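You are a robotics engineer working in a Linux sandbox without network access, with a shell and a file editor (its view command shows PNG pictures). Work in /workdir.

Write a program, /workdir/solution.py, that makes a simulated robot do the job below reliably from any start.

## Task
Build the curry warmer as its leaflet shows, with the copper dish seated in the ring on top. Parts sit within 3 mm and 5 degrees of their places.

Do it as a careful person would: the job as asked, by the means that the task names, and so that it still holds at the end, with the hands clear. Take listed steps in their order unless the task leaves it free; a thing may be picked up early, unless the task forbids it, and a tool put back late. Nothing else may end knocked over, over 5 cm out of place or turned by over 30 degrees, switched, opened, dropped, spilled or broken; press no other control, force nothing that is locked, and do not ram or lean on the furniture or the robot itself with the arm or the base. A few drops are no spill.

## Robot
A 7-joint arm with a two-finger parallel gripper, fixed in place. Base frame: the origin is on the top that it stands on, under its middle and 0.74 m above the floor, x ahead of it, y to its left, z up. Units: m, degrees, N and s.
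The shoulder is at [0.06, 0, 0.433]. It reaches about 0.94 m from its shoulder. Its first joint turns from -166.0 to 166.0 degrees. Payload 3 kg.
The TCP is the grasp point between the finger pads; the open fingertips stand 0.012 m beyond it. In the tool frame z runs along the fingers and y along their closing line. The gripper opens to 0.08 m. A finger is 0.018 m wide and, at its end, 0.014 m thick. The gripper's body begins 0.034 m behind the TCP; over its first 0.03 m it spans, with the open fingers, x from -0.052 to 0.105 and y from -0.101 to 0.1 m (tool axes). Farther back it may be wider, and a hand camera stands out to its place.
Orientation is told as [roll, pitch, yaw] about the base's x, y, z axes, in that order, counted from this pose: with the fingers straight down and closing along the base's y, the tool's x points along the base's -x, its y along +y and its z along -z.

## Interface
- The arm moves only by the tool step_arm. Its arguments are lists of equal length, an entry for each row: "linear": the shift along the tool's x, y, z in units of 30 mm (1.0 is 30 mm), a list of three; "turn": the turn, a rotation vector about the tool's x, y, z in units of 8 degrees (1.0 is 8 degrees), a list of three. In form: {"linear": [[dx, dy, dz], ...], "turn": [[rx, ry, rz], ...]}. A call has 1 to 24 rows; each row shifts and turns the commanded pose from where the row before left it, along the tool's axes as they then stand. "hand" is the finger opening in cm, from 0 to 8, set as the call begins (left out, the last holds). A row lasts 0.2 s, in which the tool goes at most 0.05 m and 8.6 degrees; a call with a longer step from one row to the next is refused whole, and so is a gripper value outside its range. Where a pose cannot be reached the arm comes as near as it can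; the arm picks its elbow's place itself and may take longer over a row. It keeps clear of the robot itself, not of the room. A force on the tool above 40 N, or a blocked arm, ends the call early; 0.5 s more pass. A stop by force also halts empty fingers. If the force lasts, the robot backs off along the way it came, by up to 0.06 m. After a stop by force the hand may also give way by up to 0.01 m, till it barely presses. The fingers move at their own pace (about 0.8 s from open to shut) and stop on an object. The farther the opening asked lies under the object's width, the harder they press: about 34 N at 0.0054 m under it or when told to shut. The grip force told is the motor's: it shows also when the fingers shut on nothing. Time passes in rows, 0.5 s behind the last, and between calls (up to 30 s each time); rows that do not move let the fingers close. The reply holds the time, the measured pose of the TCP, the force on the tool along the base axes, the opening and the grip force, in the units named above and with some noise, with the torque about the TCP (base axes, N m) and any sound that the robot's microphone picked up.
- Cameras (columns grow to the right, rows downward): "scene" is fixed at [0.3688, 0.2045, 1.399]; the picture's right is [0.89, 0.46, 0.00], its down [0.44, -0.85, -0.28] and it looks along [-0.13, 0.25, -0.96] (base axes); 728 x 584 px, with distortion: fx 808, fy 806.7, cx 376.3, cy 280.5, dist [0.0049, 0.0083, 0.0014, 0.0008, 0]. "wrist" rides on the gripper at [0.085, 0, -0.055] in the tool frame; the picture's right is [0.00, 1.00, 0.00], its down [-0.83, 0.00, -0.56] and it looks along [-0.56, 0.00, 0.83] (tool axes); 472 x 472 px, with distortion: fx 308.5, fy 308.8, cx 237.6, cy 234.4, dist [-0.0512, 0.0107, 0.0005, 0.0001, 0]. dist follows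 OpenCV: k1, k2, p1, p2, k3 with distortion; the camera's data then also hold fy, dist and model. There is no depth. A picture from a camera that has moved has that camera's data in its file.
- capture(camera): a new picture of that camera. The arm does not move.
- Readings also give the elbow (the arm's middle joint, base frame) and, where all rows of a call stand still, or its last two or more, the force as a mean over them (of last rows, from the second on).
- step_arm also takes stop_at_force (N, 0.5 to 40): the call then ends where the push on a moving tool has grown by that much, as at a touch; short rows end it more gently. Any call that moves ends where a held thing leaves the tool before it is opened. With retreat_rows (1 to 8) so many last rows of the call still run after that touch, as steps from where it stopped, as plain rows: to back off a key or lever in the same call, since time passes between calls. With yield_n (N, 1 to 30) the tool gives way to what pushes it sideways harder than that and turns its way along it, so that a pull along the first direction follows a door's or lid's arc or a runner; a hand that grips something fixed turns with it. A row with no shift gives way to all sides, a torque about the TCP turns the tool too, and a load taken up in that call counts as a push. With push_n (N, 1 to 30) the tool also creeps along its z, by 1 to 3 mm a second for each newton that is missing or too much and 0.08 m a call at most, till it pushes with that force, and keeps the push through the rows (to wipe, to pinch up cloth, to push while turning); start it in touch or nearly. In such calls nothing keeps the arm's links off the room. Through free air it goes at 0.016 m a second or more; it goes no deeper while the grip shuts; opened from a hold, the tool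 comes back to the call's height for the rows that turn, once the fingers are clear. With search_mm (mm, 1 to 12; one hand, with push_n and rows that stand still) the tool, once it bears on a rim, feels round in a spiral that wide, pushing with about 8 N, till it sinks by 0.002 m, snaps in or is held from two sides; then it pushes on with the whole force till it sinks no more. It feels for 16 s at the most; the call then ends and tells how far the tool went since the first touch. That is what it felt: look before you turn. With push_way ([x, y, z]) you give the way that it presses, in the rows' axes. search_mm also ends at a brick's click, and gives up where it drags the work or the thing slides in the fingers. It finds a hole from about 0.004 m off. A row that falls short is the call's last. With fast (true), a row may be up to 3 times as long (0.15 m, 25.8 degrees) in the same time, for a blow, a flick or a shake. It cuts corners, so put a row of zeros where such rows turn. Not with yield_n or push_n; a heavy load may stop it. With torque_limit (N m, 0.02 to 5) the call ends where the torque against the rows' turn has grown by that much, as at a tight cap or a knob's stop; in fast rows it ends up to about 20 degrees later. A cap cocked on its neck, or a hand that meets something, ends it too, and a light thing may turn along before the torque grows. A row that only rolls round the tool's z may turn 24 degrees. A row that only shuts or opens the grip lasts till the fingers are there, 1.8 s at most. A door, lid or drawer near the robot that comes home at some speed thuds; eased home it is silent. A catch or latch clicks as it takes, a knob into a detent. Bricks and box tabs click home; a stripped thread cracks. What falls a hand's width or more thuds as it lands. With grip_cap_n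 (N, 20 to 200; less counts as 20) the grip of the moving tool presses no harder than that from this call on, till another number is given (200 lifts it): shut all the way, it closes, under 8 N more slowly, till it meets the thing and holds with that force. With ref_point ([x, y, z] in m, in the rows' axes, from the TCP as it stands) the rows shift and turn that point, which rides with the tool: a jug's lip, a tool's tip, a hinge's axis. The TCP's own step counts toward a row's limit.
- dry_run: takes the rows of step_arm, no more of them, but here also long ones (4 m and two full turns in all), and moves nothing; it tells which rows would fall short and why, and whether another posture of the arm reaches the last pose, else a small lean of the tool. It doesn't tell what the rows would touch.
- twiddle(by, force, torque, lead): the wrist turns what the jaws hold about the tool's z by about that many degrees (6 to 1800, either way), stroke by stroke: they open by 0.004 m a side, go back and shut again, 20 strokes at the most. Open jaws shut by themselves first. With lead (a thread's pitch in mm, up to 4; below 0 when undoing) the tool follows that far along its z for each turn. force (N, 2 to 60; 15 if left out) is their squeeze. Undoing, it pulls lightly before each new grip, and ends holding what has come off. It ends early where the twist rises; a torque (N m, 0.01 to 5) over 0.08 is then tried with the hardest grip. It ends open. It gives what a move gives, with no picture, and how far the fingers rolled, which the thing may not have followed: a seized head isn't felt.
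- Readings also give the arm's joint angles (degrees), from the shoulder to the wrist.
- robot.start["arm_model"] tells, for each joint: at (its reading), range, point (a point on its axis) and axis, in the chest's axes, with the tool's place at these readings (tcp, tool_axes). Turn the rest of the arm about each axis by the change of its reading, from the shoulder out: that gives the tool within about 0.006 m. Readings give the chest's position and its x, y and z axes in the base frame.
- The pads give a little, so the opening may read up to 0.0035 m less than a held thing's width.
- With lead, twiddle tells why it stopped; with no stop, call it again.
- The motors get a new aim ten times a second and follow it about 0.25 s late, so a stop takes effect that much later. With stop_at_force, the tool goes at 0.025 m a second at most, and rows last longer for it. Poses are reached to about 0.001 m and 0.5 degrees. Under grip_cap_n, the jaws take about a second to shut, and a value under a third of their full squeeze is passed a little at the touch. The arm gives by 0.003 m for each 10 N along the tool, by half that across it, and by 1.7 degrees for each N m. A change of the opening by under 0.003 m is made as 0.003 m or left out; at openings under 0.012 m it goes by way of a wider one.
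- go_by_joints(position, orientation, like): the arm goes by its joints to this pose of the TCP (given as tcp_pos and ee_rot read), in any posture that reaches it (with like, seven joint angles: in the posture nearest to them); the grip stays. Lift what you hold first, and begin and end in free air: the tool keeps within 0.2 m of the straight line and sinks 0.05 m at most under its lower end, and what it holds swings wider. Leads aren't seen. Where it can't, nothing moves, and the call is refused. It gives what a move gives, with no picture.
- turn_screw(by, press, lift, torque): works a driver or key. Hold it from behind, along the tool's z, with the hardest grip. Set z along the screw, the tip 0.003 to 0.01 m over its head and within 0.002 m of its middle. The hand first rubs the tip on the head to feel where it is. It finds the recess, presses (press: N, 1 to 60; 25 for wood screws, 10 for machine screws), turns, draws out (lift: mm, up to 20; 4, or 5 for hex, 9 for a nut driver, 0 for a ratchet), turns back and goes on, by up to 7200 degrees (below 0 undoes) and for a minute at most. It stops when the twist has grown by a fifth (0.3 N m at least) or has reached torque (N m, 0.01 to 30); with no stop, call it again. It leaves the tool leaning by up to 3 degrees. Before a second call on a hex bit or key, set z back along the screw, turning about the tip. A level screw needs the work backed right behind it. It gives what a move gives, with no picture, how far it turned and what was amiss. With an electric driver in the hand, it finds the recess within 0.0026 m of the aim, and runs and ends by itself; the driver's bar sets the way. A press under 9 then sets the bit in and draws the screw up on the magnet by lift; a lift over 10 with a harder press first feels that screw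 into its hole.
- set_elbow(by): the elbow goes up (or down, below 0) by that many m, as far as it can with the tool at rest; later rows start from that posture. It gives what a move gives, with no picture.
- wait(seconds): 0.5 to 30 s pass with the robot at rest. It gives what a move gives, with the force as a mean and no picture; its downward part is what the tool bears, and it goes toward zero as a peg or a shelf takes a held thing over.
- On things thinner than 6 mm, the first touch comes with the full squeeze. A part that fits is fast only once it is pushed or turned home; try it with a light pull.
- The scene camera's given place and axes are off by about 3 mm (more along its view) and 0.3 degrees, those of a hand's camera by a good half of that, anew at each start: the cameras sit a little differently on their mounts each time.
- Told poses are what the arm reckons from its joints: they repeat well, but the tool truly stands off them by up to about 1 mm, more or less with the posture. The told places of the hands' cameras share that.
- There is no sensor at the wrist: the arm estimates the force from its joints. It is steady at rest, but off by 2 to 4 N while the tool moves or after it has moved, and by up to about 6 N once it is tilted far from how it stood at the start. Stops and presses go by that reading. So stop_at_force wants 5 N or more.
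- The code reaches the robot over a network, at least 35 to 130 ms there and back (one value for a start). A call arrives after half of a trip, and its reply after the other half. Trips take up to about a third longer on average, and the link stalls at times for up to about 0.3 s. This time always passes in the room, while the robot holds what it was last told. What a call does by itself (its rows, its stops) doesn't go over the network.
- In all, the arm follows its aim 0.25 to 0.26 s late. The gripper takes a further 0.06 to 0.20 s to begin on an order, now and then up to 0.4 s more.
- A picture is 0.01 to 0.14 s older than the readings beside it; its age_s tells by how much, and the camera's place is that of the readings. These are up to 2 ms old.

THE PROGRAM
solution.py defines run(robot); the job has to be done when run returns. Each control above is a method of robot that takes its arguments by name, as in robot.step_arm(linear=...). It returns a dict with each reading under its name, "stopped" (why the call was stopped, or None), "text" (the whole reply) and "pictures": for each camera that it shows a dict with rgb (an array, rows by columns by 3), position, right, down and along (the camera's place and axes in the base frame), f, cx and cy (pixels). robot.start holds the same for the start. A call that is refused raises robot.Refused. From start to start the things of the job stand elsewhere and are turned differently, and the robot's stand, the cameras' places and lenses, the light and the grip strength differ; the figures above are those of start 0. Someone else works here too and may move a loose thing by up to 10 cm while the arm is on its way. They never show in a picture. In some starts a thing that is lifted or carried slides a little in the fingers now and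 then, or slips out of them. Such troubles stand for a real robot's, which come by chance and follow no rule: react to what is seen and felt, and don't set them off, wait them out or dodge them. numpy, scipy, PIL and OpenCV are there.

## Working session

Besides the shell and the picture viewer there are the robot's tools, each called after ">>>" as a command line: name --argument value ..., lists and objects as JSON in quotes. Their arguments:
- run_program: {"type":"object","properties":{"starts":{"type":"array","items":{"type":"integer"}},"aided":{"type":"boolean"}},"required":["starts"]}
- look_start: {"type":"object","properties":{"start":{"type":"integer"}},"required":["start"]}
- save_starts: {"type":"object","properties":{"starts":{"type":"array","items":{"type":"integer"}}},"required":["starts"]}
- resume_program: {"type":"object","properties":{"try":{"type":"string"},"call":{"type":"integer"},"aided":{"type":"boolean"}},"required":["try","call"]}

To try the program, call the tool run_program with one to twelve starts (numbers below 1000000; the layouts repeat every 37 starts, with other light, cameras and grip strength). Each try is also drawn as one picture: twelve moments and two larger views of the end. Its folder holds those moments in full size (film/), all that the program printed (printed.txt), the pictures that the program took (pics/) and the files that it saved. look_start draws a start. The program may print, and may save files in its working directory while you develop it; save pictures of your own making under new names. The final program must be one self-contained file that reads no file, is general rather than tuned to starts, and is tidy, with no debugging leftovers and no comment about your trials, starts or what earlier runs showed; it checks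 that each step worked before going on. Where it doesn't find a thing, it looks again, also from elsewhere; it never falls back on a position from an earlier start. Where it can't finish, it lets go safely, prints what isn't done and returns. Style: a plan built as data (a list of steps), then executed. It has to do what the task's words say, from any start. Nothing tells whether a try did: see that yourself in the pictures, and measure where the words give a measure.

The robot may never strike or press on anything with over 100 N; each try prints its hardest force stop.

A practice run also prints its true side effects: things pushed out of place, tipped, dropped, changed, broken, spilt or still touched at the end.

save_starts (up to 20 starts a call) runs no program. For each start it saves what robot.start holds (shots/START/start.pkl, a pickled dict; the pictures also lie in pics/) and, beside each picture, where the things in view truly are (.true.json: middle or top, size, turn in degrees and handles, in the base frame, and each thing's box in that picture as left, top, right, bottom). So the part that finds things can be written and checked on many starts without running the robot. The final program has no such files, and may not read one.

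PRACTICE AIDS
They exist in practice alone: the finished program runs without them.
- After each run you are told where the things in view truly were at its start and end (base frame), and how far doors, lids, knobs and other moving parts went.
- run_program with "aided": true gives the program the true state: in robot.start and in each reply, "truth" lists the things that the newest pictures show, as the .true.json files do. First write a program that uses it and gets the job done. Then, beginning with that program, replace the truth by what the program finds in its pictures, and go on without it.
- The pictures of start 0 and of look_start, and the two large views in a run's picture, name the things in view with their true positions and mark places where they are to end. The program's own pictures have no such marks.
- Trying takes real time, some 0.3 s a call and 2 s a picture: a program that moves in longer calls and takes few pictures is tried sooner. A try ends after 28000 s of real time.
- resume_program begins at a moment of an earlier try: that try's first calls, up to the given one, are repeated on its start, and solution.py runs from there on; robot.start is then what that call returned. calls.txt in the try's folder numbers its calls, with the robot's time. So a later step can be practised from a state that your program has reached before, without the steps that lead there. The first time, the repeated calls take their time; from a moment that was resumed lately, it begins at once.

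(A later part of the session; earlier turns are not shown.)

```bash
cd /workdir && cat src/30_arm.py src/35_mover.py
```

```text
# ---------------------------------------------------------------- the arm

MAX_ROWS = 24
WIDEST = 0.08


class Arm:
    """Moves to poses in the base frame, each time from the pose that was last measured."""

    def __init__(self, robot):
        self.robot = robot
        self.held = None  # the part between the fingers
        self.grip = None  # the tool's pose in that part's frame
        self.read(robot.start)

    def read(self, reply):
        roll, pitch, yaw = reply["ee_rot"]
        self.pose = tool_pose(reply["tcp_pos"], yaw, pitch, roll)
        self.joints = np.array(reply["joint angles"], float)
        self.opening = reply["opening"]
        self.at_rest = False
        return reply

    def call(self, control, **arguments):
        try:
            reply = self.read(getattr(self.robot, control)(**arguments))
        except self.robot.Refused as refusal:
            raise NoWay(f"the arm refused a move ({refusal})") from None
        if self.held:
            self.held.pose = self.pose @ inv(self.grip)
            if self.opening < 0.4 * KINDS[self.held.kind].width:
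                self.held = None
                raise Trouble("the part has left the fingers")
        return reply

    def settle(self):
        if not self.at_rest:
            self.call("wait", seconds=0.5)
            self.at_rest = True

    def rows(self, waypoints, pace, turn_pace=8.0):
        """Rows of step_arm through the waypoints, at `pace` m a row."""
        linear, turn, here = [], [], self.pose
        for goal in waypoints:
            count = max(1, int(np.ceil(max(apart(here, goal) / pace, norm(turn_between(here, goal)) / turn_pace))))
            for i in range(count):
                axes = blend(here, goal, i / count)[:3, :3]
                linear.append(((goal[:3, 3] - here[:3, 3]) @ axes / count / 0.03).tolist())
                turn.append((turn_between(here, goal) / count / 8).tolist())
            here = goal
        return linear, turn

    def reaches(self, waypoints):
        for coarse in (1, 1.5, 2, 3, 10):
            linear, turn = self.rows(waypoints, 0.04 * coarse, 8 * coarse)
            if len(linear) <= MAX_ROWS:
                return "fall short" not in self.robot.dry_run(linear=linear, turn=turn)["text"]
        return False

    def follow(self, waypoints, pace=0.035, **options):
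        """Goes through the waypoints. Returns whether a touch that was asked for ended the move."""
        self.settle()
        linear, turn = self.rows(waypoints, pace)
        for i in range(0, len(linear), MAX_ROWS):
            reply = self.call("step_arm", linear=linear[i:i + MAX_ROWS], turn=turn[i:i + MAX_ROWS], **options)
            if "as much as was asked" in (reply["stopped"] or ""):
                return True
            if reply["stopped"]:
                self.settle()
                raise Trouble(reply["stopped"])
            if "out of reach" in reply["text"]:
                raise Trouble("a pose was out of reach")
        return False

    def move(self, goal, pace=0.035):
        self.follow([goal], pace)

    def feel(self, goal, force=7, pace=0.004):
        """Creeps toward the goal. Returns whether it met something."""
        touched = self.follow([goal], pace, stop_at_force=force)
        self.settle()
        return touched

    def swing(self, goal, joints):
        """Goes to the goal by the joints, ending in the given posture."""
        angles = Rotation.from_matrix((goal @ FINGERS_DOWN)[:3, :3]).as_euler("xyz", degrees=True)
        self.call("go_by_joints", position=goal[:3, 3].tolist(), orientation=angles.tolist(), like=joints.tolist())
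        self.settle()
        if apart(self.pose, goal) > 0.01:
            raise Trouble("the arm was stopped on its way")

    def fingers(self, opening, **options):
        self.held = None
        self.call("step_arm", linear=[[0, 0, 0]], turn=[[0, 0, 0]], hand=100 * opening, **options)
        self.settle()

    def take(self, part, grasp):
        self.fingers(0, grip_cap_n=KINDS[part.kind].squeeze)
        if self.opening < 0.5 * grasp.width or abs(self.opening - grasp.width) > 0.004:
            raise Trouble(f"the fingers shut to {1000 * self.opening:.0f} mm, which is not the part's width")
        self.held, self.grip = part, grasp.grip


# ---------------------------------------------------------------- choosing poses and ways

OVER_ALL = 0.105      # higher than any loose thing
CARRY_HEIGHT = 0.042  # of a carried part's underside, where nothing tall stands
POST_PITCHES = -45, -38, -32, -20, 0, 15, 30, 45, 58, 68, 75, 90
CAMERA_AT, CAMERA_ALONG = np.array([0.085, 0, -0.055]), np.array([-0.563, 0, 0.826])


def ranked(cost, most):
    return [i for i in np.argsort(cost)[:most] if np.isfinite(cost[i])]


def crowding(room):
    return np.where(room > 0.001, 3 * np.clip(1 - room / 0.022, 0, 1) ** 2, np.inf)


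def overhead(tools, least=0.045):
    """The tool poses lifted till the whole hand is over all loose things."""
    lowest = np.minimum(placed(tools, HAND_BODY)[..., 2].min(axis=-1), tools[..., 2, 3] - 0.015)
    return raised(tools, np.maximum(OVER_ALL - lowest, least))


def tip_depth(tools):
    """How far the fingertips reach below the TCP."""
    return tools[..., 2, 3] - placed(tools, finger_points(0.01))[..., 2].min(axis=-1)


def leaning(pitch):
    """Cost of a leaning hand; more where the camera comes low."""
    return max(pitch / 60, -pitch / 22)


@dataclass(frozen=True)
class Grasp:
    """A way to take a part. Both poses are the tool's, in the part's frame."""
    aim: np.ndarray   # before the fingers shut
    grip: np.ndarray  # after it, as they may turn the part
    cost: float
    width: float
    opening: float


def grasps(part):
    yaws, kind = np.arange(0, 360, 7.5), KINDS[part.kind]
    if part.kind == "post" and tilt_of(part.pose) > 20:
        return list(fallen_post_grasps(part))
    if part.kind == "post":
        options = [(tool_pose((0, 0, z), yaw, pitch), leaning(pitch) + 30 * (0.015 - z))
                   for yaw in yaws for z in (0.015, 0.005) for pitch in POST_PITCHES]
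    elif part.kind == "tealight":
        options = [(pose(yaw=yaw) @ raised(tool, 0.007 + tip_depth(tool)), leaning(pitch) + 100 * short)
                   for pitch, short in [(-15, 0), (0, 0), (15, 0), (30, 0), (45, 0), (53, 0), (53, 0.006)]
                   for tool in [tool_pose((short, 0, 0), 0, pitch)] for yaw in yaws]
    elif part.kind == "ring":
        options = [(pose(yaw=place) @ tool_pose((0, HOLE_CIRCLE, z), yaw, pitch),
                    pitch / 40 + abs(wrapped(place, 90)) / 200 + 60 * z)
                   for place in range(0, 360, 15) for yaw in (0, 180) for pitch in (0, 15, 30) for z in (0.002, 0.013)]
    elif part.kind == "holder":
        options = [(tool_pose((x, 0, 0.018), yaw, pitch), leaning(pitch) + 5 * abs(x))
                   for x in np.linspace(-0.066, 0.066, 7) for yaw in (0, 180) for pitch in (0, 15, 30, 45)]
    else:
        options = [(pose(yaw=side + place) @ tool_pose((0, 0.0718, 0.042), 0, 0, -14) @ pose(yaw=yaw, pitch=pitch),
                    abs(place) / 200 + pitch / 30)
                   for side in (0, 180) for place in range(-48, 49, 16) for yaw in (0, 180) for pitch in (0, 20)]
    return [Grasp(grip, grip, cost, kind.width, kind.width + kind.spare) for grip, cost in options]


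def fallen_post_grasps(post):
    """Across the post, squarely or askew, or else from end to end."""
    kind = KINDS["post"]
    for end, yaw, z, pitch in product((0, 180), (0, 180), (0.015, 0.004), POST_PITCHES):
        tool = post.pose @ pose(roll=end) @ tool_pose((0, 0, z), yaw, pitch)
        if tilt_of(post.pose) > 65:
            tool = raised(tool, tip_depth(tool) - POST_R + 0.0015)
        for skew in (0, -20, 20, -40, 40) if tool[2, 2] < -0.3 else ():
            aim = pose(tool[:3, 3], skew) @ shifted(tool, -tool[:3, 3])
            yield Grasp(inv(post.pose) @ aim, inv(post.pose) @ tool, leaning(pitch) + 30 * (0.015 - z) + abs(skew) / 15,
                        kind.width, 0.024 + 0.00045 * abs(skew))
    for yaw, off, pitch in product((-90, 90), (-0.004, 0, 0.004), (-15, 0, 15, 30)):
        level = raised(tool_pose((off, 0, 0), 0, pitch), tip_depth(tool_pose((0, 0, 0), 0, pitch)) - POST_R + 0.0015)
        grip = pose(pitch=-90) @ pose(yaw=yaw) @ level
        yield Grasp(grip, grip, 1 + leaning(pitch) + 100 * abs(off), 2 * PEG_END, 0.08)


def seats(step, base):
    """All poses in which the part of this step is seated."""
    ends = (0, 180) if step.kind == "post" else (0,)
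    return base.pose @ np.array([pose(step.seat, yaw, 0, end) for yaw in range(0, 360, KINDS[step.kind].symmetry)
                                 for end in ends])


class Mover:
    """Picks tool poses and ways that suit the arm and keep it, and the part that it holds, clear of the things."""

    def __init__(self, arm, things):
        self.arm, self.things = arm, things
        self.kinematics = Kinematics(arm.robot.start)

    def load(self):
        """Points of the held part, or else of the fingers, in the tool's axes."""
        held = self.arm.held
        return placed(inv(self.arm.grip), CLOUDS[held.kind]) if held else finger_points(self.arm.opening)

    def room(self, tools):
        things = other_than(self.things, self.arm.held)
        return np.minimum(hand_room(things, tools, self.arm.opening),
                          distance_to(things, placed(tools, self.load())).min(axis=-1))

    def rate(self, tools, opening, part=None, support=None, tops=None):
        """Cost of each tool pose with the straight way from its top pose, and the postures at the top."""
        things = other_than(self.things, part, self.arm.held)
        tops = overhead(tools) if tops is None else tops
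        cost, postures = np.zeros(len(tools)), np.zeros((len(tools), 7))
        for share in (0, 0.25, 0.6, 1):
            left = np.isfinite(cost)
            way, openings = (tools + share * (tops - tools))[left], np.broadcast_to(opening, left.shape)[left]
            near_robot = crowding(0.001 + 0.5 * hand_room(of_kind(things, "robot"), way, openings))
            cost[left] = np.maximum(cost[left], crowding(hand_room(things, way, openings, support)) + near_robot)
        left = np.isfinite(cost)
        if left.any():
            top_joints, top_strain = self.kinematics.postures(tops[left])
            joints, reached = self.kinematics.solve(tools[left], top_joints)
            room = np.minimum(self.kinematics.link_room(things, joints), self.kinematics.link_room(things, top_joints))
            strain = np.maximum(top_strain, self.kinematics.strain(joints))
            cost[left] += np.where(reached, strain, np.inf) + crowding(room)
            postures[left] = top_joints
        return cost, postures

    def effort(self, joints):
        return np.abs(joints - self.arm.joints).max(axis=1) / 180

    def best_grasps(self, part, goals, support, failed):
        """Grasps, with postures over them, in which the part can be both taken and brought to one of the goals."""
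        options = grasps(part)
        tools, grips = part.pose @ [grasp.aim for grasp in options], np.array([grasp.grip for grasp in options])
        cost, joints = self.rate(tools, [grasp.opening for grasp in options], part)
        cost, counted = cost + [grasp.cost for grasp in options], np.zeros(len(tools), bool)
        while np.isfinite(cost).any():
            like_failed = sum(2 * ramp(norm(tools - tool, axis=(1, 2)), 0.45, 0) for tool in failed)
            best = np.argmin(cost + like_failed - 0.2 * counted)
            if counted[best]:
                cost[best] = np.inf
                yield options[best], joints[best]
            else:
                telling = grips[:, 2:3] if part.kind in ("tealight", "post") else grips
                alike = norm(telling - telling[best], axis=(1, 2)) < 1e-4
                opening = options[best].width + KINDS[part.kind].spare
                cost[alike] += self.rate(goals @ grips[best], opening, part, support)[0].min()
                counted |= alike

    def swing_is_clear(self, start, end):
        joints = np.linspace(start, end, 20)
        tools = self.kinematics.forward(joints)[0]
        room = np.minimum(self.room(tools), self.kinematics.link_room(other_than(self.things, self.arm.held), joints))
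        lowest = placed(tools, np.vstack([HAND_BODY, self.load()]))[..., 2].min(axis=1)
        stray = norm(tools[:, :3, 3] - np.linspace(tools[0, :3, 3], tools[-1, :3, 3], 20), axis=1)
        return (room.min() > min(0.025, room[0] - 0.002, room[-1] - 0.002) and stray.max() < 0.17
                and lowest.min() > min(OVER_ALL, lowest[0], lowest[-1]) - 0.012
                and tools[:, 2, 3].min() > tools[[0, -1], 2, 3].min() - 0.04)

    def travel(self, goal, joints):
        """Swings the hand to the goal, over the top where the direct way is not clear."""
        here = self.arm.pose
        toward = (bearing(here) + bearing(goal)) / 2
        crest = pose((*SHOULDER, 0), toward) @ tool_pose((0.4, 0, 0.34), -(self.arm.joints[6] + joints[6]) / 2)
        stops = np.array([raised(here, 0.08), crest, raised(goal, 0.08), goal])
        seeds = np.array([self.arm.joints, self.kinematics.postures(crest[None])[0][0], joints, joints])
        postures, reached = self.kinematics.solve(stops, seeds)
        for route in ([3], [0, 3], [2, 3], [0, 2, 3], [1, 3], [0, 1, 3], [1, 2, 3], [0, 1, 2, 3]):
            legs = [self.arm.joints, *postures[route]]
            if reached[route].all() and all(map(self.swing_is_clear, legs, legs[1:])):
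                for stop in route:
                    self.arm.swing(stops[stop], postures[stop])
                return
        raise NoWay("there is no clear way for the hand")

    def look_out(self, toward, pitch=22):
        """Goes high up, with the wrist camera over the table at this bearing."""
        goal = pose((*SHOULDER, 0), toward) @ tool_pose((0.36, 0, 0.42), 0, pitch)
        self.travel(goal, self.kinematics.postures(goal[None])[0][0])

    def view(self, thing, distance, unlike):
        """Aims the wrist camera at the thing, from another side than the given pictures do."""
        point = placed(thing.pose, CLOUDS[thing.kind]).mean(axis=0)
        tools = np.array([tool_pose(point, yaw, pitch) for yaw in range(0, 360, 20) for pitch in (-20, 0, 15, 34, 55, 70)])
        sights = tools[:, :3, :3] @ CAMERA_ALONG
        tools = overhead(shifted(tools, -distance * sights - tools[:, :3, :3] @ CAMERA_AT), 0)
        tools = raised(tools, np.maximum(OVER_ALL - placed(tools, self.load())[..., 2].min(axis=1), 0))
        cost, joints = self.rate(tools, WIDEST, tops=tools)
        cost += 0.5 * self.effort(joints) + 4 * np.abs(sights[:, 2] + 0.85) + crowding(self.room(tools) / 2)
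        cost += 10 * np.maximum(norm(placed(tools, [(0, 0, -0.2)])[:, 0, :2] - point[:2], axis=1) - 0.12, 0)
        rays = point + np.linspace(0.1, 1, 24)[:, None, None] * (placed(tools, [CAMERA_AT])[:, 0] - point)
        cost += 4 * ramp(distance_to(other_than(self.things, thing, self.arm.held), rays).min(axis=0), 0.015, 0)
        for picture in unlike:
            cost += 3 * ramp(sights @ (point - picture.frame[:3, 3]) / norm(point - picture.frame[:3, 3]), 0.65, 1)
        for i in ranked(cost, 12):
            with suppress(NoWay):
                return self.travel(tools[i], joints[i])
        raise NoWay("there is no place to look from")

    def arc(self, start, goal, spin):
        """Tool poses from start to goal that sweep round the robot while the hand turns by `spin`."""
        reach = [norm(frame[:2, 3] - SHOULDER) for frame in (start, goal)]
        unspun = pose(yaw=-spin) @ goal
        count = int(max(aside(start, goal) / 0.025, abs(spin) / 12, norm(turn_between(start, unspun)) / 12)) + 3
        tools = []
        for share in np.linspace(0, 1, min(count, 18)):
            tool = pose(yaw=share * spin) @ blend(start, unspun, share)
            toward = np.interp(share, (0, 1), (bearing(start), bearing(goal)))
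            tool[:2, 3] = SHOULDER + circle(np.interp(share, (0, 1), reach), 0, 1, toward)[0, :2]
            tools.append(tool)
        return np.array(tools)

    def carrying_way(self, start, goal, joints):
        """A way to over the goal that keeps the held part low, but clear of all things; empty if there is none."""
        expected = bearing(goal) - bearing(start) - joints[6] + self.arm.joints[6]
        tools = self.arc(start, goal, expected + wrapped(yaw_of(goal) - yaw_of(start) - expected))
        tools = raised(tools, CARRY_HEIGHT - placed(tools, np.vstack([self.load(), HAND_BODY]))[..., 2].min(axis=1))
        for _ in range(40):
            low = np.minimum(self.room(tools), self.room(raised(tools, -0.009))) < 0.02
            if not low.any():
                tools[:, 2, 3] = ndimage.maximum_filter1d(tools[:, 2, 3], 3)
                return list(tools)
            tools = raised(tools, 0.005 * low)
        return []

    def carry(self, goals, support):
        """Brings the held part over the best of the goals, which are poses of the part, and returns that one."""
        here, tools = self.arm.pose, goals @ self.arm.grip
        cost, joints = self.rate(tools, self.arm.opening + KINDS[self.arm.held.kind].spare, support=support)
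        order = ranked(cost + 0.4 * self.effort(joints), 8)
        side_steps = shifted(np.tile(here, (4, 16, 1, 1)), [circle(far, 0, 16) for far in (0.01, 0.02, 0.035, 0.05)])
        side_step = side_steps[-1, np.argmax(self.room(side_steps).min(axis=0) + 0.3 * hand_room(
            of_kind(self.things, "robot"), side_steps[-1], self.arm.opening))]
        for start, i in product((here, side_step), order):
            way = self.carrying_way(start, tools[i], joints[i])
            if way and self.arm.reaches([start, *way, tools[i]]):
                self.arm.follow([start, *way], 0.02)
                return goals[i]
        for start, i in product((here, side_step), order):
            way = [start, overhead(start, 0.1)]
            if self.arm.reaches(way):
                self.arm.follow(way, 0.02)
                with suppress(NoWay):
                    self.travel(overhead(tools[i], 0.1), joints[i])
                    if self.arm.reaches([tools[i]]):
                        return goals[i]
                break
        raise NoWay("there is no way to carry the part")
```

```bash
cd /workdir && cat src/50_task.py
```

```text
# ---------------------------------------------------------------- building

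ATTEMPTS = 8
NUDGES = np.vstack([np.zeros((2, 3)), circle(0.0014, 0, 5), circle(0.0028, 0, 7)])


class Builder:
    """Carries out the plan: each step is tried till its part is seen in its seat."""

    def __init__(self, robot):
        self.stand = Thing("robot", pose())
        self.things = [self.stand]
        self.arm = Arm(robot)
        self.mover = Mover(self.arm, self.things)
        self.eyes = Eyes(self.arm, self.mover, self.things)
        self.base = Thing("base", pose())
        self.table = None       # points that lie on the table for sure
        self.taken_from = None  # the pose that the held part had
        self.holder_home = None
        self.seated = []
        self.failed_grasps = []

    def build(self):
        try:
            self.persist("survey", self.survey)
            for step in make_plan(self.base):
                self.do(step)
            print("The curry warmer is built.")
        except Trouble as trouble:
            left = ", ".join(step.name for step in make_plan(self.base)[len(self.seated):])
            print(f"Not done: {left} ({trouble}).")
        with suppress(Trouble):
            self.mover.look_out(bearing(self.arm.pose))

    def persist(self, name, action):
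        for _ in range(ATTEMPTS):
            try:
                return action()
            except Trouble as trouble:
                print(f"{name}: {trouble}")
                self.let_go()
        raise Trouble(f"{name} failed {ATTEMPTS} times")

    def survey(self):
        self.arm.fingers(WIDEST)
        self.base = self.eyes.survey()
        self.holder_home = of_kind(self.things, "holder")[0].pose
        places = [thing.pose[:3, 3] * (1, 1, 0) for thing in other_than(self.things, self.stand)]
        self.table = np.vstack([np.linspace(a, b, 16) for a, b in combinations(places, 2)])

    def loose(self, *kinds):
        return of_kind(other_than(self.things, *self.seated), *kinds)

    def do(self, step):
        part = max(self.loose(step.kind), key=lambda thing: distance_to([self.stand], thing.pose[:3, 3]))
        self.failed_grasps = []
        self.persist(step.name, lambda: self.fit_part(step, part))
        self.seated.append(part)

    def fit_part(self, step, part):
        self.eyes.keep_track(self.loose("tealight", "ring", "dish"))
        if self.is_seated(step, part):
            return
        try:
            self.pick_up(part, seats(step, self.base))
        except NoGrasp:
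            self.make_room(part)
            self.eyes.locate(part)
            self.pick_up(part, seats(step, self.base))
        self.set_in(step)
        self.release()
        if not self.is_seated(step, part):
            raise Trouble("the part does not sit in its place")

    def is_seated(self, step, part):
        """Finds the part, wherever it is, and tells whether that is in the step's seat."""
        pictures = self.eyes.locate(part)
        if aside(part.pose, self.base.pose) > BASE_R:
            return False
        self.watch_base(pictures)
        seat = self.nearest_seat(step, part)
        turned = norm(turn_between(seat, part.pose)) if part.kind in ("ring", "dish") else tilt_of(part.pose)
        return aside(seat, part.pose) < 0.0026 and abs(seat[2, 3] - part.pose[2, 3]) < 0.0028 and turned < 3

    def nearest_seat(self, step, part):
        return min(seats(step, self.base), key=lambda seat: norm(turn_between(seat, part.pose)))

    def watch_base(self, pictures):
        """Finds the base again, with all that stands on it, if the pictures show that it has been moved."""
        if not self.eyes.confirm(self.base, pictures):
            before = self.base.pose
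            self.arm.move(overhead(self.arm.pose, 0.08), 0.015)
            self.eyes.locate(self.base)
            self.base.pose = self.base.pose @ pose(yaw=180 * round((yaw_of(before) - yaw_of(self.base.pose)) / 180))
            for thing in self.seated:
                thing.pose = self.base.pose @ inv(before) @ thing.pose

    # Taking a part

    def pick_up(self, part, goals):
        grasp = self.go_over(part, goals)
        self.arm.move(raised(part.pose @ grasp.aim, 0.045), 0.02)
        if not self.eyes.confirm(part, [self.eyes.shoot()]):
            raise Trouble("the part is no longer where it was seen")
        self.seize(part, grasp)
        self.arm.move(raised(self.arm.pose, 0.014), 0.004)

    def go_over(self, part, goals):
        """Brings the open fingers over the best grasp that the arm can reach, and returns that grasp."""
        for grasp, joints in islice(self.mover.best_grasps(part, goals, self.base, self.failed_grasps), 30):
            tool = part.pose @ grasp.aim
            self.failed_grasps.append(tool)
            with suppress(NoWay):
                self.mover.travel(overhead(tool), joints)
                self.arm.fingers(grasp.opening)
                if self.arm.reaches([tool]):
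                    return grasp
        raise NoGrasp(f"the hand cannot get at the {part.kind}")

    def seize(self, part, grasp):
        if self.arm.feel(raised(part.pose @ grasp.aim, 0.035), 10) or self.arm.feel(part.pose @ grasp.aim, 10):
            raise Trouble("the hand met something on its way down")
        self.taken_from = part.pose
        self.arm.take(part, grasp)
        self.failed_grasps.pop()

    def make_room(self, part):
        """Moves a part that cannot be taken for its seat where it is; a post in the holder goes with that."""
        holder, = of_kind(self.things, "holder")
        offsets = {post: min(post.pose[:3, 3] - placed(holder.pose, HOLDER_PLACES), key=norm) for post in self.loose("post")}
        posts = [post for post, offset in offsets.items() if norm(offset) < 0.012]
        if part in posts:
            holder.pose = shifted(holder.pose, offsets[part] * (1, 1, 0))
            self.draw_holder(holder, posts, part)
        else:
            goals = self.free_poses(part)
            self.pick_up(part, goals)
            self.put_down(goals)

    def draw_holder(self, holder, posts, part):
        """Slides the holder a little way from its first place, so that the part gets clear of the robot's stand."""
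        def gain(shift):
            room = distance_to(other_than(self.things, holder, *posts), placed(self.holder_home, CLOUDS["holder"]) + shift)
            return distance_to([self.stand], part.pose[:3, 3] + 0.03 * UP + shift) + 5 * min(room.min() - 0.005, 0)

        before, goal = holder.pose, shifted(self.holder_home, max(circle(0.038, 0, 24), key=gain))
        self.seize(holder, self.go_over(holder, goal[None]))
        self.arm.feel(goal @ self.arm.grip, KINDS["holder"].push)
        for post in posts:
            post.pose = holder.pose @ inv(before) @ post.pose
        self.release()

    def free_poses(self, part):
        """Poses in which the part lies where the table has most room."""
        others = other_than(self.things, part)
        room = np.minimum(distance_to(others, self.table) + 0.04, distance_to(others, self.table + 0.08 * UP))
        lying = pose((0, 0, POST_R), 0, 90) if part.kind == "post" else pose()
        return np.array([pose(self.table[room.argmax()], yaw) @ lying for yaw in range(0, 360, 15)])

    # Setting it down

    def set_in(self, step):
        kind = KINDS[step.kind]
        for nudge in NUDGES:
            tool = shifted(self.line_up(step) @ self.arm.grip, nudge)
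            self.arm.feel(raised(tool, kind.entry + 0.003), kind.push)
            self.arm.feel(raised(tool, kind.gap), kind.push, 0.0015)
            if self.arm.pose[2, 3] < tool[2, 3] + 0.0028:
                return
            self.arm.move(raised(self.arm.pose, 0.012), 0.004)
        raise Trouble("the part does not go into its seat")

    def line_up(self, step):
        """Brings the held part close over its seat, measures both there, and returns the seat."""
        part, height = self.arm.held, KINDS[step.kind].entry + 0.012
        for _ in range(ATTEMPTS):
            seat = self.nearest_seat(step, part)
            if aside(seat, part.pose) > 0.005 or norm(turn_between(seat, part.pose)) > 6:
                self.mover.carry(seats(step, self.base), self.base)
            else:
                self.arm.feel(raised(seat @ self.arm.grip, height))
            picture = self.eyes.shoot()
            self.eyes.measure_grip(picture)
            self.watch_base([picture])
            seat = self.nearest_seat(step, part)
            if apart(raised(seat, height), part.pose) < 0.003:
                return seat
        raise Trouble("the part does not stay over its seat")

    def put_down(self, goals):
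        """Sets the held part down at one of the goals, by feel."""
        tool = self.mover.carry(goals, None) @ self.arm.grip
        if not self.arm.feel(raised(tool, 0.012)):
            self.arm.feel(raised(tool, 0.0005), pace=0.0015)
        self.release()

    def release(self):
        spare = KINDS[self.arm.held.kind].spare if self.arm.held else 0.008
        self.arm.fingers(min(self.arm.opening + spare, WIDEST))
        self.arm.move(overhead(self.arm.pose), 0.015)
        self.arm.fingers(WIDEST)

    def let_go(self):
        """Puts a held part down, if need be where it is, and leaves the open hand over all things."""
        with suppress(Trouble):
            if self.arm.held:
                part = self.arm.held
                return self.put_down(self.free_poses(part) if part.kind == "post" else self.taken_from[None])
        with suppress(Trouble):
            if self.arm.held:
                self.arm.feel(raised(self.arm.pose, -placed(self.arm.pose, self.mover.load())[:, 2].min()), pace=0.002)
        with suppress(Trouble):
            self.release()


def run(robot):
    Builder(robot).build()
```

```bash
cd /workdir && cat src/40_vision.py
```

```text
# ---------------------------------------------------------------- pictures

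class Camera:
    """What has been learnt about a camera: how it sits on its mount, and the table's colour in it."""

    def __init__(self):
        self.mount = np.eye(4)
        self.wood, self.wood_share = None, 0.0

    def tones(self, rgb):
        """Brightness, redness and yellowness of each pixel, as logarithms relative to the table's wood."""
        red, green, blue = cv2.split(np.log(cv2.GaussianBlur(rgb.astype(np.float32), (0, 0), 0.8) + 4))
        tones = np.dstack([(red + green) / 2, red - green, green - blue])
        light, redness, yellowness = cv2.split(tones)
        wooden = (redness > 0) & (yellowness > np.maximum(redness, 0.25)) & (yellowness < 0.8) & (light > np.log(50))
        if self.wood is None or wooden.mean() > self.wood_share:
            self.wood_share = 1.0 if wooden.mean() > 0.3 else wooden.mean()
            self.wood = np.median(tones[wooden] if wooden.any() else tones.reshape(-1, 3), axis=0)
        return cv2.split(tones - self.wood)


class Picture:
    """One picture with its geometry, its maps of the parts' colours and its edges."""

    def __init__(self, shot, camera, tool, opening):
        self.camera, self.rgb = camera, np.asarray(shot["rgb"])
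        self.fingers = [Thing("finger", tool @ pose(yaw=yaw) @ pose((0, opening / 2, 0))) for yaw in (0, 180)]
        self.told = pose(shot["position"])
        self.told[:3, :3] = Rotation.from_matrix(np.transpose([shot["right"], shot["down"], shot["along"]])).as_matrix()
        self.focal, self.middle = (shot["f"], shot.get("fy", shot["f"])), (shot["cx"], shot["cy"])
        self.distortion = [float(k) for k in shot.get("dist", np.zeros(5))]
        self.clear = np.ones(self.rgb.shape[:2], np.float32)
        light, redness, yellowness = camera.tones(self.rgb)
        grey = ramp(yellowness, -0.07, -0.17) * ramp(redness, 0.25, 0.12)
        self.colours = {
            "grey": grey,
            "dark": grey * ramp(light, -0.3, -0.7),
            "paper": grey * ramp(light, -0.35, -0.1),
            "wood": ramp(np.hypot(redness, yellowness), 0.16, 0.08),
            "wax": ramp(redness, 0.2, 0.45) * ramp(yellowness, 0.1, -0.05),
            "brass": ramp(yellowness, 0.22, 0.5) * ramp(yellowness - 1.3 * redness, 0.05, 0.25),
        }
        red, green, blue = cv2.split(cv2.GaussianBlur(self.rgb.astype(np.float32), (0, 0), 0.8))
        shades = np.dstack([(red + green + blue) / 3, 1.3 * (red - green), 1.5 * (green - blue)])
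        level = cv2.GaussianBlur(shades[..., 0], (0, 0), 6)[..., None] + 25
        self.slopes = [cv2.Sobel(shades, -1, *order, scale=1 / 8) / level for order in ((1, 0), (0, 1))]

    @property
    def frame(self):
        return self.told @ self.camera.mount

    def project(self, points):
        """Pixels of the points; those behind the camera land far outside the picture."""
        frame = self.frame.astype(points.dtype)
        right, down, ahead = np.moveaxis((points - frame[:3, 3]) @ frame[:3, :3], -1, 0)
        x, y = right / np.maximum(ahead, 1e-3), down / np.maximum(ahead, 1e-3)
        k1, k2, p1, p2, k3 = self.distortion
        r2 = np.minimum(x * x + y * y, 2)
        radial = 1 + r2 * (k1 + r2 * (k2 + r2 * k3)) + 2 * np.clip(p1 * y + p2 * x, -0.1, 0.1)
        return np.stack([(x * radial + p2 * r2) * self.focal[0] + self.middle[0],
                         (y * radial + p1 * r2) * self.focal[1] + self.middle[1]], axis=-1)

    def without(self, clouds):
        """The map of usable pixels, less those that the convex hull of each cloud of points covers."""
        clear = self.clear.copy()
        for cloud in clouds:
            cloud = cloud[placed(inv(self.frame), cloud)[:, 2] > 0.01]
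            if len(cloud):
                hull = cv2.convexHull(np.round(self.project(cloud)).astype(np.int32))
                cv2.fillConvexPoly(clear, hull, 0)
                cv2.polylines(clear, [hull], True, 0, 5)
        return clear

    def beside(self, things):
        """The map of pixels that show neither the arm nor one of the things."""
        return self.without(placed(thing.pose, CLOUDS[thing.kind]) for thing in [*things, *self.fingers])

    def across(self, points, tangents):
        """Pixels of edge points, and the unit normals of the edges there."""
        pixels = self.project(points)
        along = self.project(points + 1e-4 * tangents) - pixels
        return pixels, along[..., ::-1] * (1, -1) / (norm(along, axis=-1, keepdims=True) + 1e-12)

    def contrast(self, pixels, normals):
        """How much more the picture changes along the normals than across them."""
        by_x, by_y = (sampled(slope, pixels) for slope in self.slopes)
        x, y = normals[..., :1], normals[..., 1:]
        return np.maximum(norm(by_x * x + by_y * y, axis=-1) - norm(by_x * y - by_y * x, axis=-1), 0)


def sampled(image, pixels):
    """Values of an image at an array of pixels; zero outside it."""
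    flat = pixels.reshape(-1, 2).astype(np.float32)
    padded = np.resize(flat, (len(flat) // 1000 + 1, 1000, 2))
    values = cv2.remap(image, np.clip(padded, -9, 9999), None, cv2.INTER_LINEAR)
    return values.reshape(-1, *image.shape[2:])[:len(flat)].reshape(pixels.shape[:-1] + image.shape[2:])


# ---------------------------------------------------------------- how the things look

@dataclass(frozen=True)
class Look:
    patches: list      # (colour, weight, points): where a colour is expected or, with a weight below 0, is not
    rims: list = ()    # (radius, middle, number of points) of each circular edge
    lines: list = ()   # (start, end) of each straight edge
    bulge: tuple = ()  # (radius, height) of the rims among which the outer contour runs
    rods: list = ()    # (radius, start, end) of each cylinder whose sides show as edges
    marks: tuple = ()  # a patch that tells how the thing is turned about its axis
    grid: float = 0.01


def on_face(xs, ys):
    return placed(LEAFLET_FACE, list(product(xs, ys, [0])))


HANDLES = [(0.0034, np.multiply(start, (side, 1, 1)), np.multiply(end, (side, 1, 1)))
           for side in (1, -1) for start, end in [((0.081, 0.021, 0.0485), (0.094, 0.0187, 0.0547)),
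                                                  ((0.081, -0.021, 0.0485), (0.094, -0.0187, 0.0547)),
                                                  ((0.099, -0.011, 0.0573), (0.099, 0.011, 0.0573))]]
LOOKS = {
    "base": Look([("grey", 0.5, np.vstack([circle(0.072, BASE_H, 16), circle(0.052, BASE_H, 8)])),
                  ("dark", 0.5, circle(0.06, BASE_H, 12)), ("grey", -1, circle(0.096, 0.009, 16))],
                 [(HOLE_R, hole + (BASE_H - 0.0015) * UP, 12) for hole in HOLES]
                 + [(RECESS_R, (x, 0, BASE_H - 0.0015), 20) for x in (RECESS_X, -RECESS_X)],
                 bulge=((BASE_R, 0), (BASE_R, BASE_H - BEVEL), (BASE_R - BEVEL, BASE_H))),
    "tealight": Look([("wax", 1, np.vstack([circle(0.013, TEALIGHT_H, 10), circle(0.006, TEALIGHT_H, 4)])),
                      ("wax", -1.5, circle(0.028, TEALIGHT_H, 16))],
                     [(TEALIGHT_R - 0.0003, (0, 0, TEALIGHT_H), 40)], grid=0.005),
    "post": Look([("brass", 1, lattice((0, 0, -0.026), (0, 0, 0.026), 0.006)),
                  ("brass", -0.7, np.vstack([circle(0.016, z, 6, 1000 * z) for z in (-0.02, 0, 0.02)])),
                  ("brass", -0.3, np.array([(0, 0, -0.047), (0, 0, 0.047)]))],
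                 [(radius, (0, 0, end * z), count) for end in (1, -1) for radius, z, count in
                  [(POST_R, POST_HALF, 24), (PEG_R, PEG_END - CHAMFER, 10), (PEG_R - CHAMFER, PEG_END, 10)]],
                 rods=[(POST_R, -0.027 * UP, 0.027 * UP)], grid=0.005),
    "ring": Look([("grey", 1, circle(0.064, RING_H, 20)), ("grey", -0.6, circle(0.038, RING_H, 12)),
                  ("grey", -0.6, circle(0.09, RING_H, 16))],
                 [rim for cut in (0, CHAMFER) for up in [(RING_H - CHAMFER + cut) * UP] for rim in
                  [(RING_R - cut, up, 72), (RING_BORE + cut, up, 60), *[(HOLE_R + cut, hole + up, 12) for hole in HOLES]]],
                 grid=0.008),
    "dish": Look([("grey", 1, np.vstack([circle(0.063, DISH_H, 16), circle(0.03, DISH_H, 8)])),
                  ("dark", -0.4, circle(0.05, DISH_H, 12)), ("grey", -0.8, circle(0.088, DISH_H, 16))],
                 [(DISH_R, (0, 0, DISH_H), 90), (DISH_R - 0.0024, (0, 0, DISH_H), 90), (0.0558, (0, 0, 0.0093), 60)],
                 rods=HANDLES, marks=("brass", 1, np.vstack([np.linspace(*ends, 4) for _, *ends in HANDLES]))),
    "rest": Look([], lines=[((side * x, -0.072, REST_H), (side * x, 0.072, REST_H)) for side in (1, -1) for x in RAIL]),
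    "leaflet": Look([("paper", 0.3, on_face(np.linspace(-0.19, 0.19, 12), (0.012,))),
                     ("paper", 0.3, on_face((-0.2, 0.2), (0.03, 0.08, 0.13, 0.18, 0.23))),
                     ("wood", -1, on_face(np.linspace(-0.16, 0.16, 5), (0.03, 0.12, 0.22))),
                     ("wood", 0.4, lattice((-0.19, -0.02, 0), (0.19, -0.02, 0), 0.04)),
                     ("paper", -0.4, on_face((-0.228, 0.228), (0.01, 0.04, 0.08, 0.13)))], grid=0.015),
}
LOOKS["row"] = Look(
    [(colour, weight, np.vstack([points + place for place in HOLDER_PLACES]))
     for colour, weight, points in LOOKS["post"].patches],
    [(radius, np.add(middle, place), count) for radius, middle, count in LOOKS["post"].rims for place in HOLDER_PLACES],
    rods=[(radius, start + place, end + place) for radius, start, end in LOOKS["post"].rods for place in HOLDER_PLACES],
    grid=0.005)


def main_colour(kind):
    return LOOKS[kind].patches[0][0] if kind in LOOKS and LOOKS[kind].patches else None


def colour_score(patches, poses, pictures, clear, least_shown=0.8):
    """How well the colours agree with a thing at each of the poses: about 1 at best, less where little of it shows."""
    score = 0
    for colour, weight, points in patches:
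        spots = placed(poses.astype(np.float32), points.astype(np.float32))
        sums = sum(sampled(np.dstack([picture.colours[colour] * usable, usable]), picture.project(spots))
                   for picture, usable in zip(pictures, clear))
        found, shown = np.moveaxis((sums / np.maximum(sums[..., 1:], 1)).mean(axis=-2), -1, 0)
        score = score + weight * found / np.maximum(shown, least_shown)
    return score


def likely_poses(kind, stances, middle, reach, pictures, known):
    """Poses, among the stances at all places within reach of the middle, that suit the colours; the best first."""
    look = LOOKS[kind]
    clear = [picture.beside(known) for picture in pictures]
    steps = np.arange(-reach, reach, look.grid)
    places = np.stack(np.meshgrid(steps, steps, [0]), axis=-1).reshape(-1, 3)
    places = places[norm(places, axis=1) < reach] + (*middle[:2], 0)
    places = places[distance_to(of_kind(known, "robot", "leaflet"), places + 0.01 * UP) > 0]
    colour, _, points = look.patches[0]
    poses = []
    for stance in stances:
        spread = shifted(np.tile(stance, (len(places), 1, 1)), places)
        poses.append(spread[colour_score([(colour, 1, points[1::len(points) // 3])], spread, pictures, clear, 0.3) > 0.3])
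    poses = np.concatenate(poses)
    scores = colour_score(look.patches, poses, pictures, clear)
    while scores.max(initial=0) > 0.25:
        best = poses[scores.argmax()]
        yield best, scores.max()
        scores[norm(poses[:, :3, 3] - best[:3, 3], axis=1) < 4 * look.grid] = 0


def edges(kind, eye):
    """Points on a thing's edges, with their tangents, as seen from an eye; all in the thing's frame."""
    look = LOOKS[kind]
    points = [circle(radius, 0, count) + middle for radius, middle, count in look.rims]
    tangents = [circle(1, 0, count, 90) for _, _, count in look.rims]
    for start, end in look.lines:
        points.append(np.linspace(start, end, 30))
        tangents.append(np.tile(np.subtract(end, start) / norm(np.subtract(end, start)), (30, 1)))
    if look.bulge:
        rims = np.array([circle(radius, z, 120) for radius, z in look.bulge])
        shadows = eye + (rims - eye) * eye[2] / (eye[2] - rims[..., 2:])
        points.append(rims[np.sum(shadows * circle(1, 0, 120), axis=-1).argmax(axis=0), np.arange(120)])
        tangents.append(circle(1, 0, 120, 90))
    for radius, start, end in look.rods:
        axis, count = (end - start) / norm(end - start), int(norm(end - start) / 0.0027)
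        beside = np.cross(axis, eye - start)
        far = norm(beside)
        for side in (1, -1) if far > 2 * radius else ():
            outward = radius * np.cross(beside, axis) + side * np.sqrt(far ** 2 - radius ** 2) * beside
            points.append(np.linspace(start, end, count) + radius * outward / far ** 2)
            tangents.append(np.tile(axis, (count, 1)))
    return np.vstack(points), np.vstack(tangents)


def visible_edges(thing, picture, others):
    """The edges that neither the thing itself nor the others hide in the picture."""
    eye = picture.frame[:3, 3]
    points, tangents = edges(thing.kind, placed(inv(thing.pose), [eye])[0])
    spots = placed(thing.pose, points)
    sights = (eye - spots) / norm(eye - spots, axis=1, keepdims=True)
    lengths = np.r_[0.0015, 0.003, 0.005:min(0.2, 0.7 * norm(eye - thing.pose[:3, 3])):0.004]
    rays = spots + lengths[:, None, None] * sights
    near = [other for other in [*others, *picture.fingers] if distance_to([other], rays[:, ::8]).min() < 0.03]
    shown = ((distance_to([thing], rays).min(axis=0) > -0.0002) & (distance_to(near, rays[2:]).min(axis=0) > 0.0005)
             & (sampled(picture.clear, picture.project(spots)) > 0.99))
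    return points[shown], tangents[shown]


def sharpness(contrast):
    return contrast / (contrast + 0.025)


def edge_score(poses, pictures, outlines):
    """The share of the outlines, one for each picture, that lies on edges for each of the poses."""
    found = []
    for picture, (points, tangents) in zip(pictures, outlines):
        pixels, normals = picture.across(placed(poses, points), tangents @ np.swapaxes(poses[..., :3, :3], -1, -2))
        found.append(np.max([sharpness(picture.contrast(pixels + off * normals, normals)) for off in (-1, 0, 1)], axis=0))
    found = np.concatenate(found, axis=-1)
    return found.sum(axis=-1) / max(found.shape[-1], 20)


def nearest_edges(picture, pixels, normals, window):
    """How far along each normal the most likely edge lies, in pixels, and how sharp it is."""
    offsets = np.arange(-2 * window - 1, 2 * window + 1.1, 0.5)
    probes = pixels[:, None] + offsets[:, None] * normals[:, None]
    profile = ndimage.gaussian_filter1d(picture.contrast(probes, normals[:, None]), 1, axis=1)
    before, here, after = profile[:, :-2], profile[:, 1:-1], profile[:, 2:]
    peaks = sharpness(here) * (here > before) * (here >= after) * (sampled(picture.clear, probes[:, 1:-1]) > 0.99)
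    best = np.arange(len(pixels)), np.argmax(peaks ** 2 * np.exp(-0.5 * (offsets[1:-1] / window) ** 2), axis=1)
    between = 0.25 * (after - before)[best] / np.maximum((2 * here - before - after)[best], 1e-6)
    return offsets[1:-1][best[1]] + np.clip(between, -0.25, 0.25), peaks[best]


def motion(twist):
    frame = pose(twist[:3])
    frame[:3, :3] = Rotation.from_rotvec(twist[3:], degrees=True).as_matrix()
    return frame


def by_twist(frame, points, slopes):
    """Turns slopes by the points' positions into slopes by a shift and a turn in the frame's axes."""
    turning = np.radians(np.cross(points - frame[:3, 3], slopes))
    return np.hstack([slopes @ frame[:3, :3], turning @ frame[:3, :3]])


def fit(thing, pictures, others, freedom, about=None, reach=0.005, camera_freedom=(0,) * 6):
    """Moves the thing till its edges lie on those in the pictures, and returns its edge score.

    `freedom` tells by how much it may be off along and round the axes of `about` (its own, if None).
    With `camera_freedom`, the camera's place on its mount is fitted too.
    """
    about = thing.pose if about is None else about
    scale, total = np.r_[freedom, camera_freedom], np.zeros(12)
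    for turn, share in enumerate((1, 1, 0.7, 0.5, 0.35, 0.25, 0.15, 0.1, 0.1)):
        if turn % 4 == 0:
            outlines = [visible_edges(thing, picture, others) for picture in pictures]
        rows, misses = [np.eye(12)], [-total]
        for picture, (points, tangents) in zip(pictures, outlines):
            if len(points):
                points = placed(thing.pose, points)
                pixels, normals = picture.across(points, tangents @ thing.pose[:3, :3].T)
                slopes = np.sum((picture.project(points + 1e-5 * np.eye(3)[:, None]) - pixels) * normals, axis=-1).T / 1e-5
                window = max(1.2, share * reach * np.median(norm(slopes, axis=1)))
                miss, sharp = nearest_edges(picture, pixels, normals, window)
                weight = 0.5 * sharp / np.hypot(window, 1.5 * miss)
                rows.append(np.hstack([by_twist(about, points, slopes), -by_twist(picture.frame, points, slopes)])
                            * scale * weight[:, None])
                misses.append(miss * weight)
        change = np.linalg.lstsq(np.vstack(rows), np.concatenate(misses), rcond=None)[0]
        total += change
        thing.pose = about @ motion((change * scale)[:6]) @ inv(about) @ thing.pose
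        pictures[0].camera.mount = pictures[0].camera.mount @ motion((change * scale)[6:])
    return float(edge_score(thing.pose, pictures, outlines))


def turn_to_marks(thing, pictures):
    """Turns the thing about its axis till its holes, recesses or handles lie where the pictures show them."""
    look = LOOKS[thing.kind]
    poses = thing.pose @ np.array([pose(yaw=yaw) for yaw in np.arange(-90, 90, 1.0)])
    if look.marks:
        scores = colour_score([look.marks], poses, pictures, [picture.clear for picture in pictures])
    else:
        scores = edge_score(poses, pictures, [edges(thing.kind, UP)] * len(pictures))
    thing.pose = poses[ndimage.gaussian_filter1d(scores, 2 if look.marks else 1, mode="wrap").argmax()]


def arm_clouds(kinematics, joints, tool):
    """Clouds of points whose hulls cover the hand and the arm's links."""
    joint_points = kinematics.forward(joints[None])[1][0]
    links = [(*SHOULDER, 0.16), *joint_points[[1, 3, 5]], *placed(tool, [(0, 0, -0.26), (0, 0, -0.14)])]
    ball = np.vstack([circle(0.105, 0, 10), circle(0.06, 0.085, 6), circle(0.06, -0.085, 6)])
    return [placed(tool, HAND_BODY)] + [np.vstack([ball + a, ball + b]) for a, b in zip(links, links[1:])]
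```

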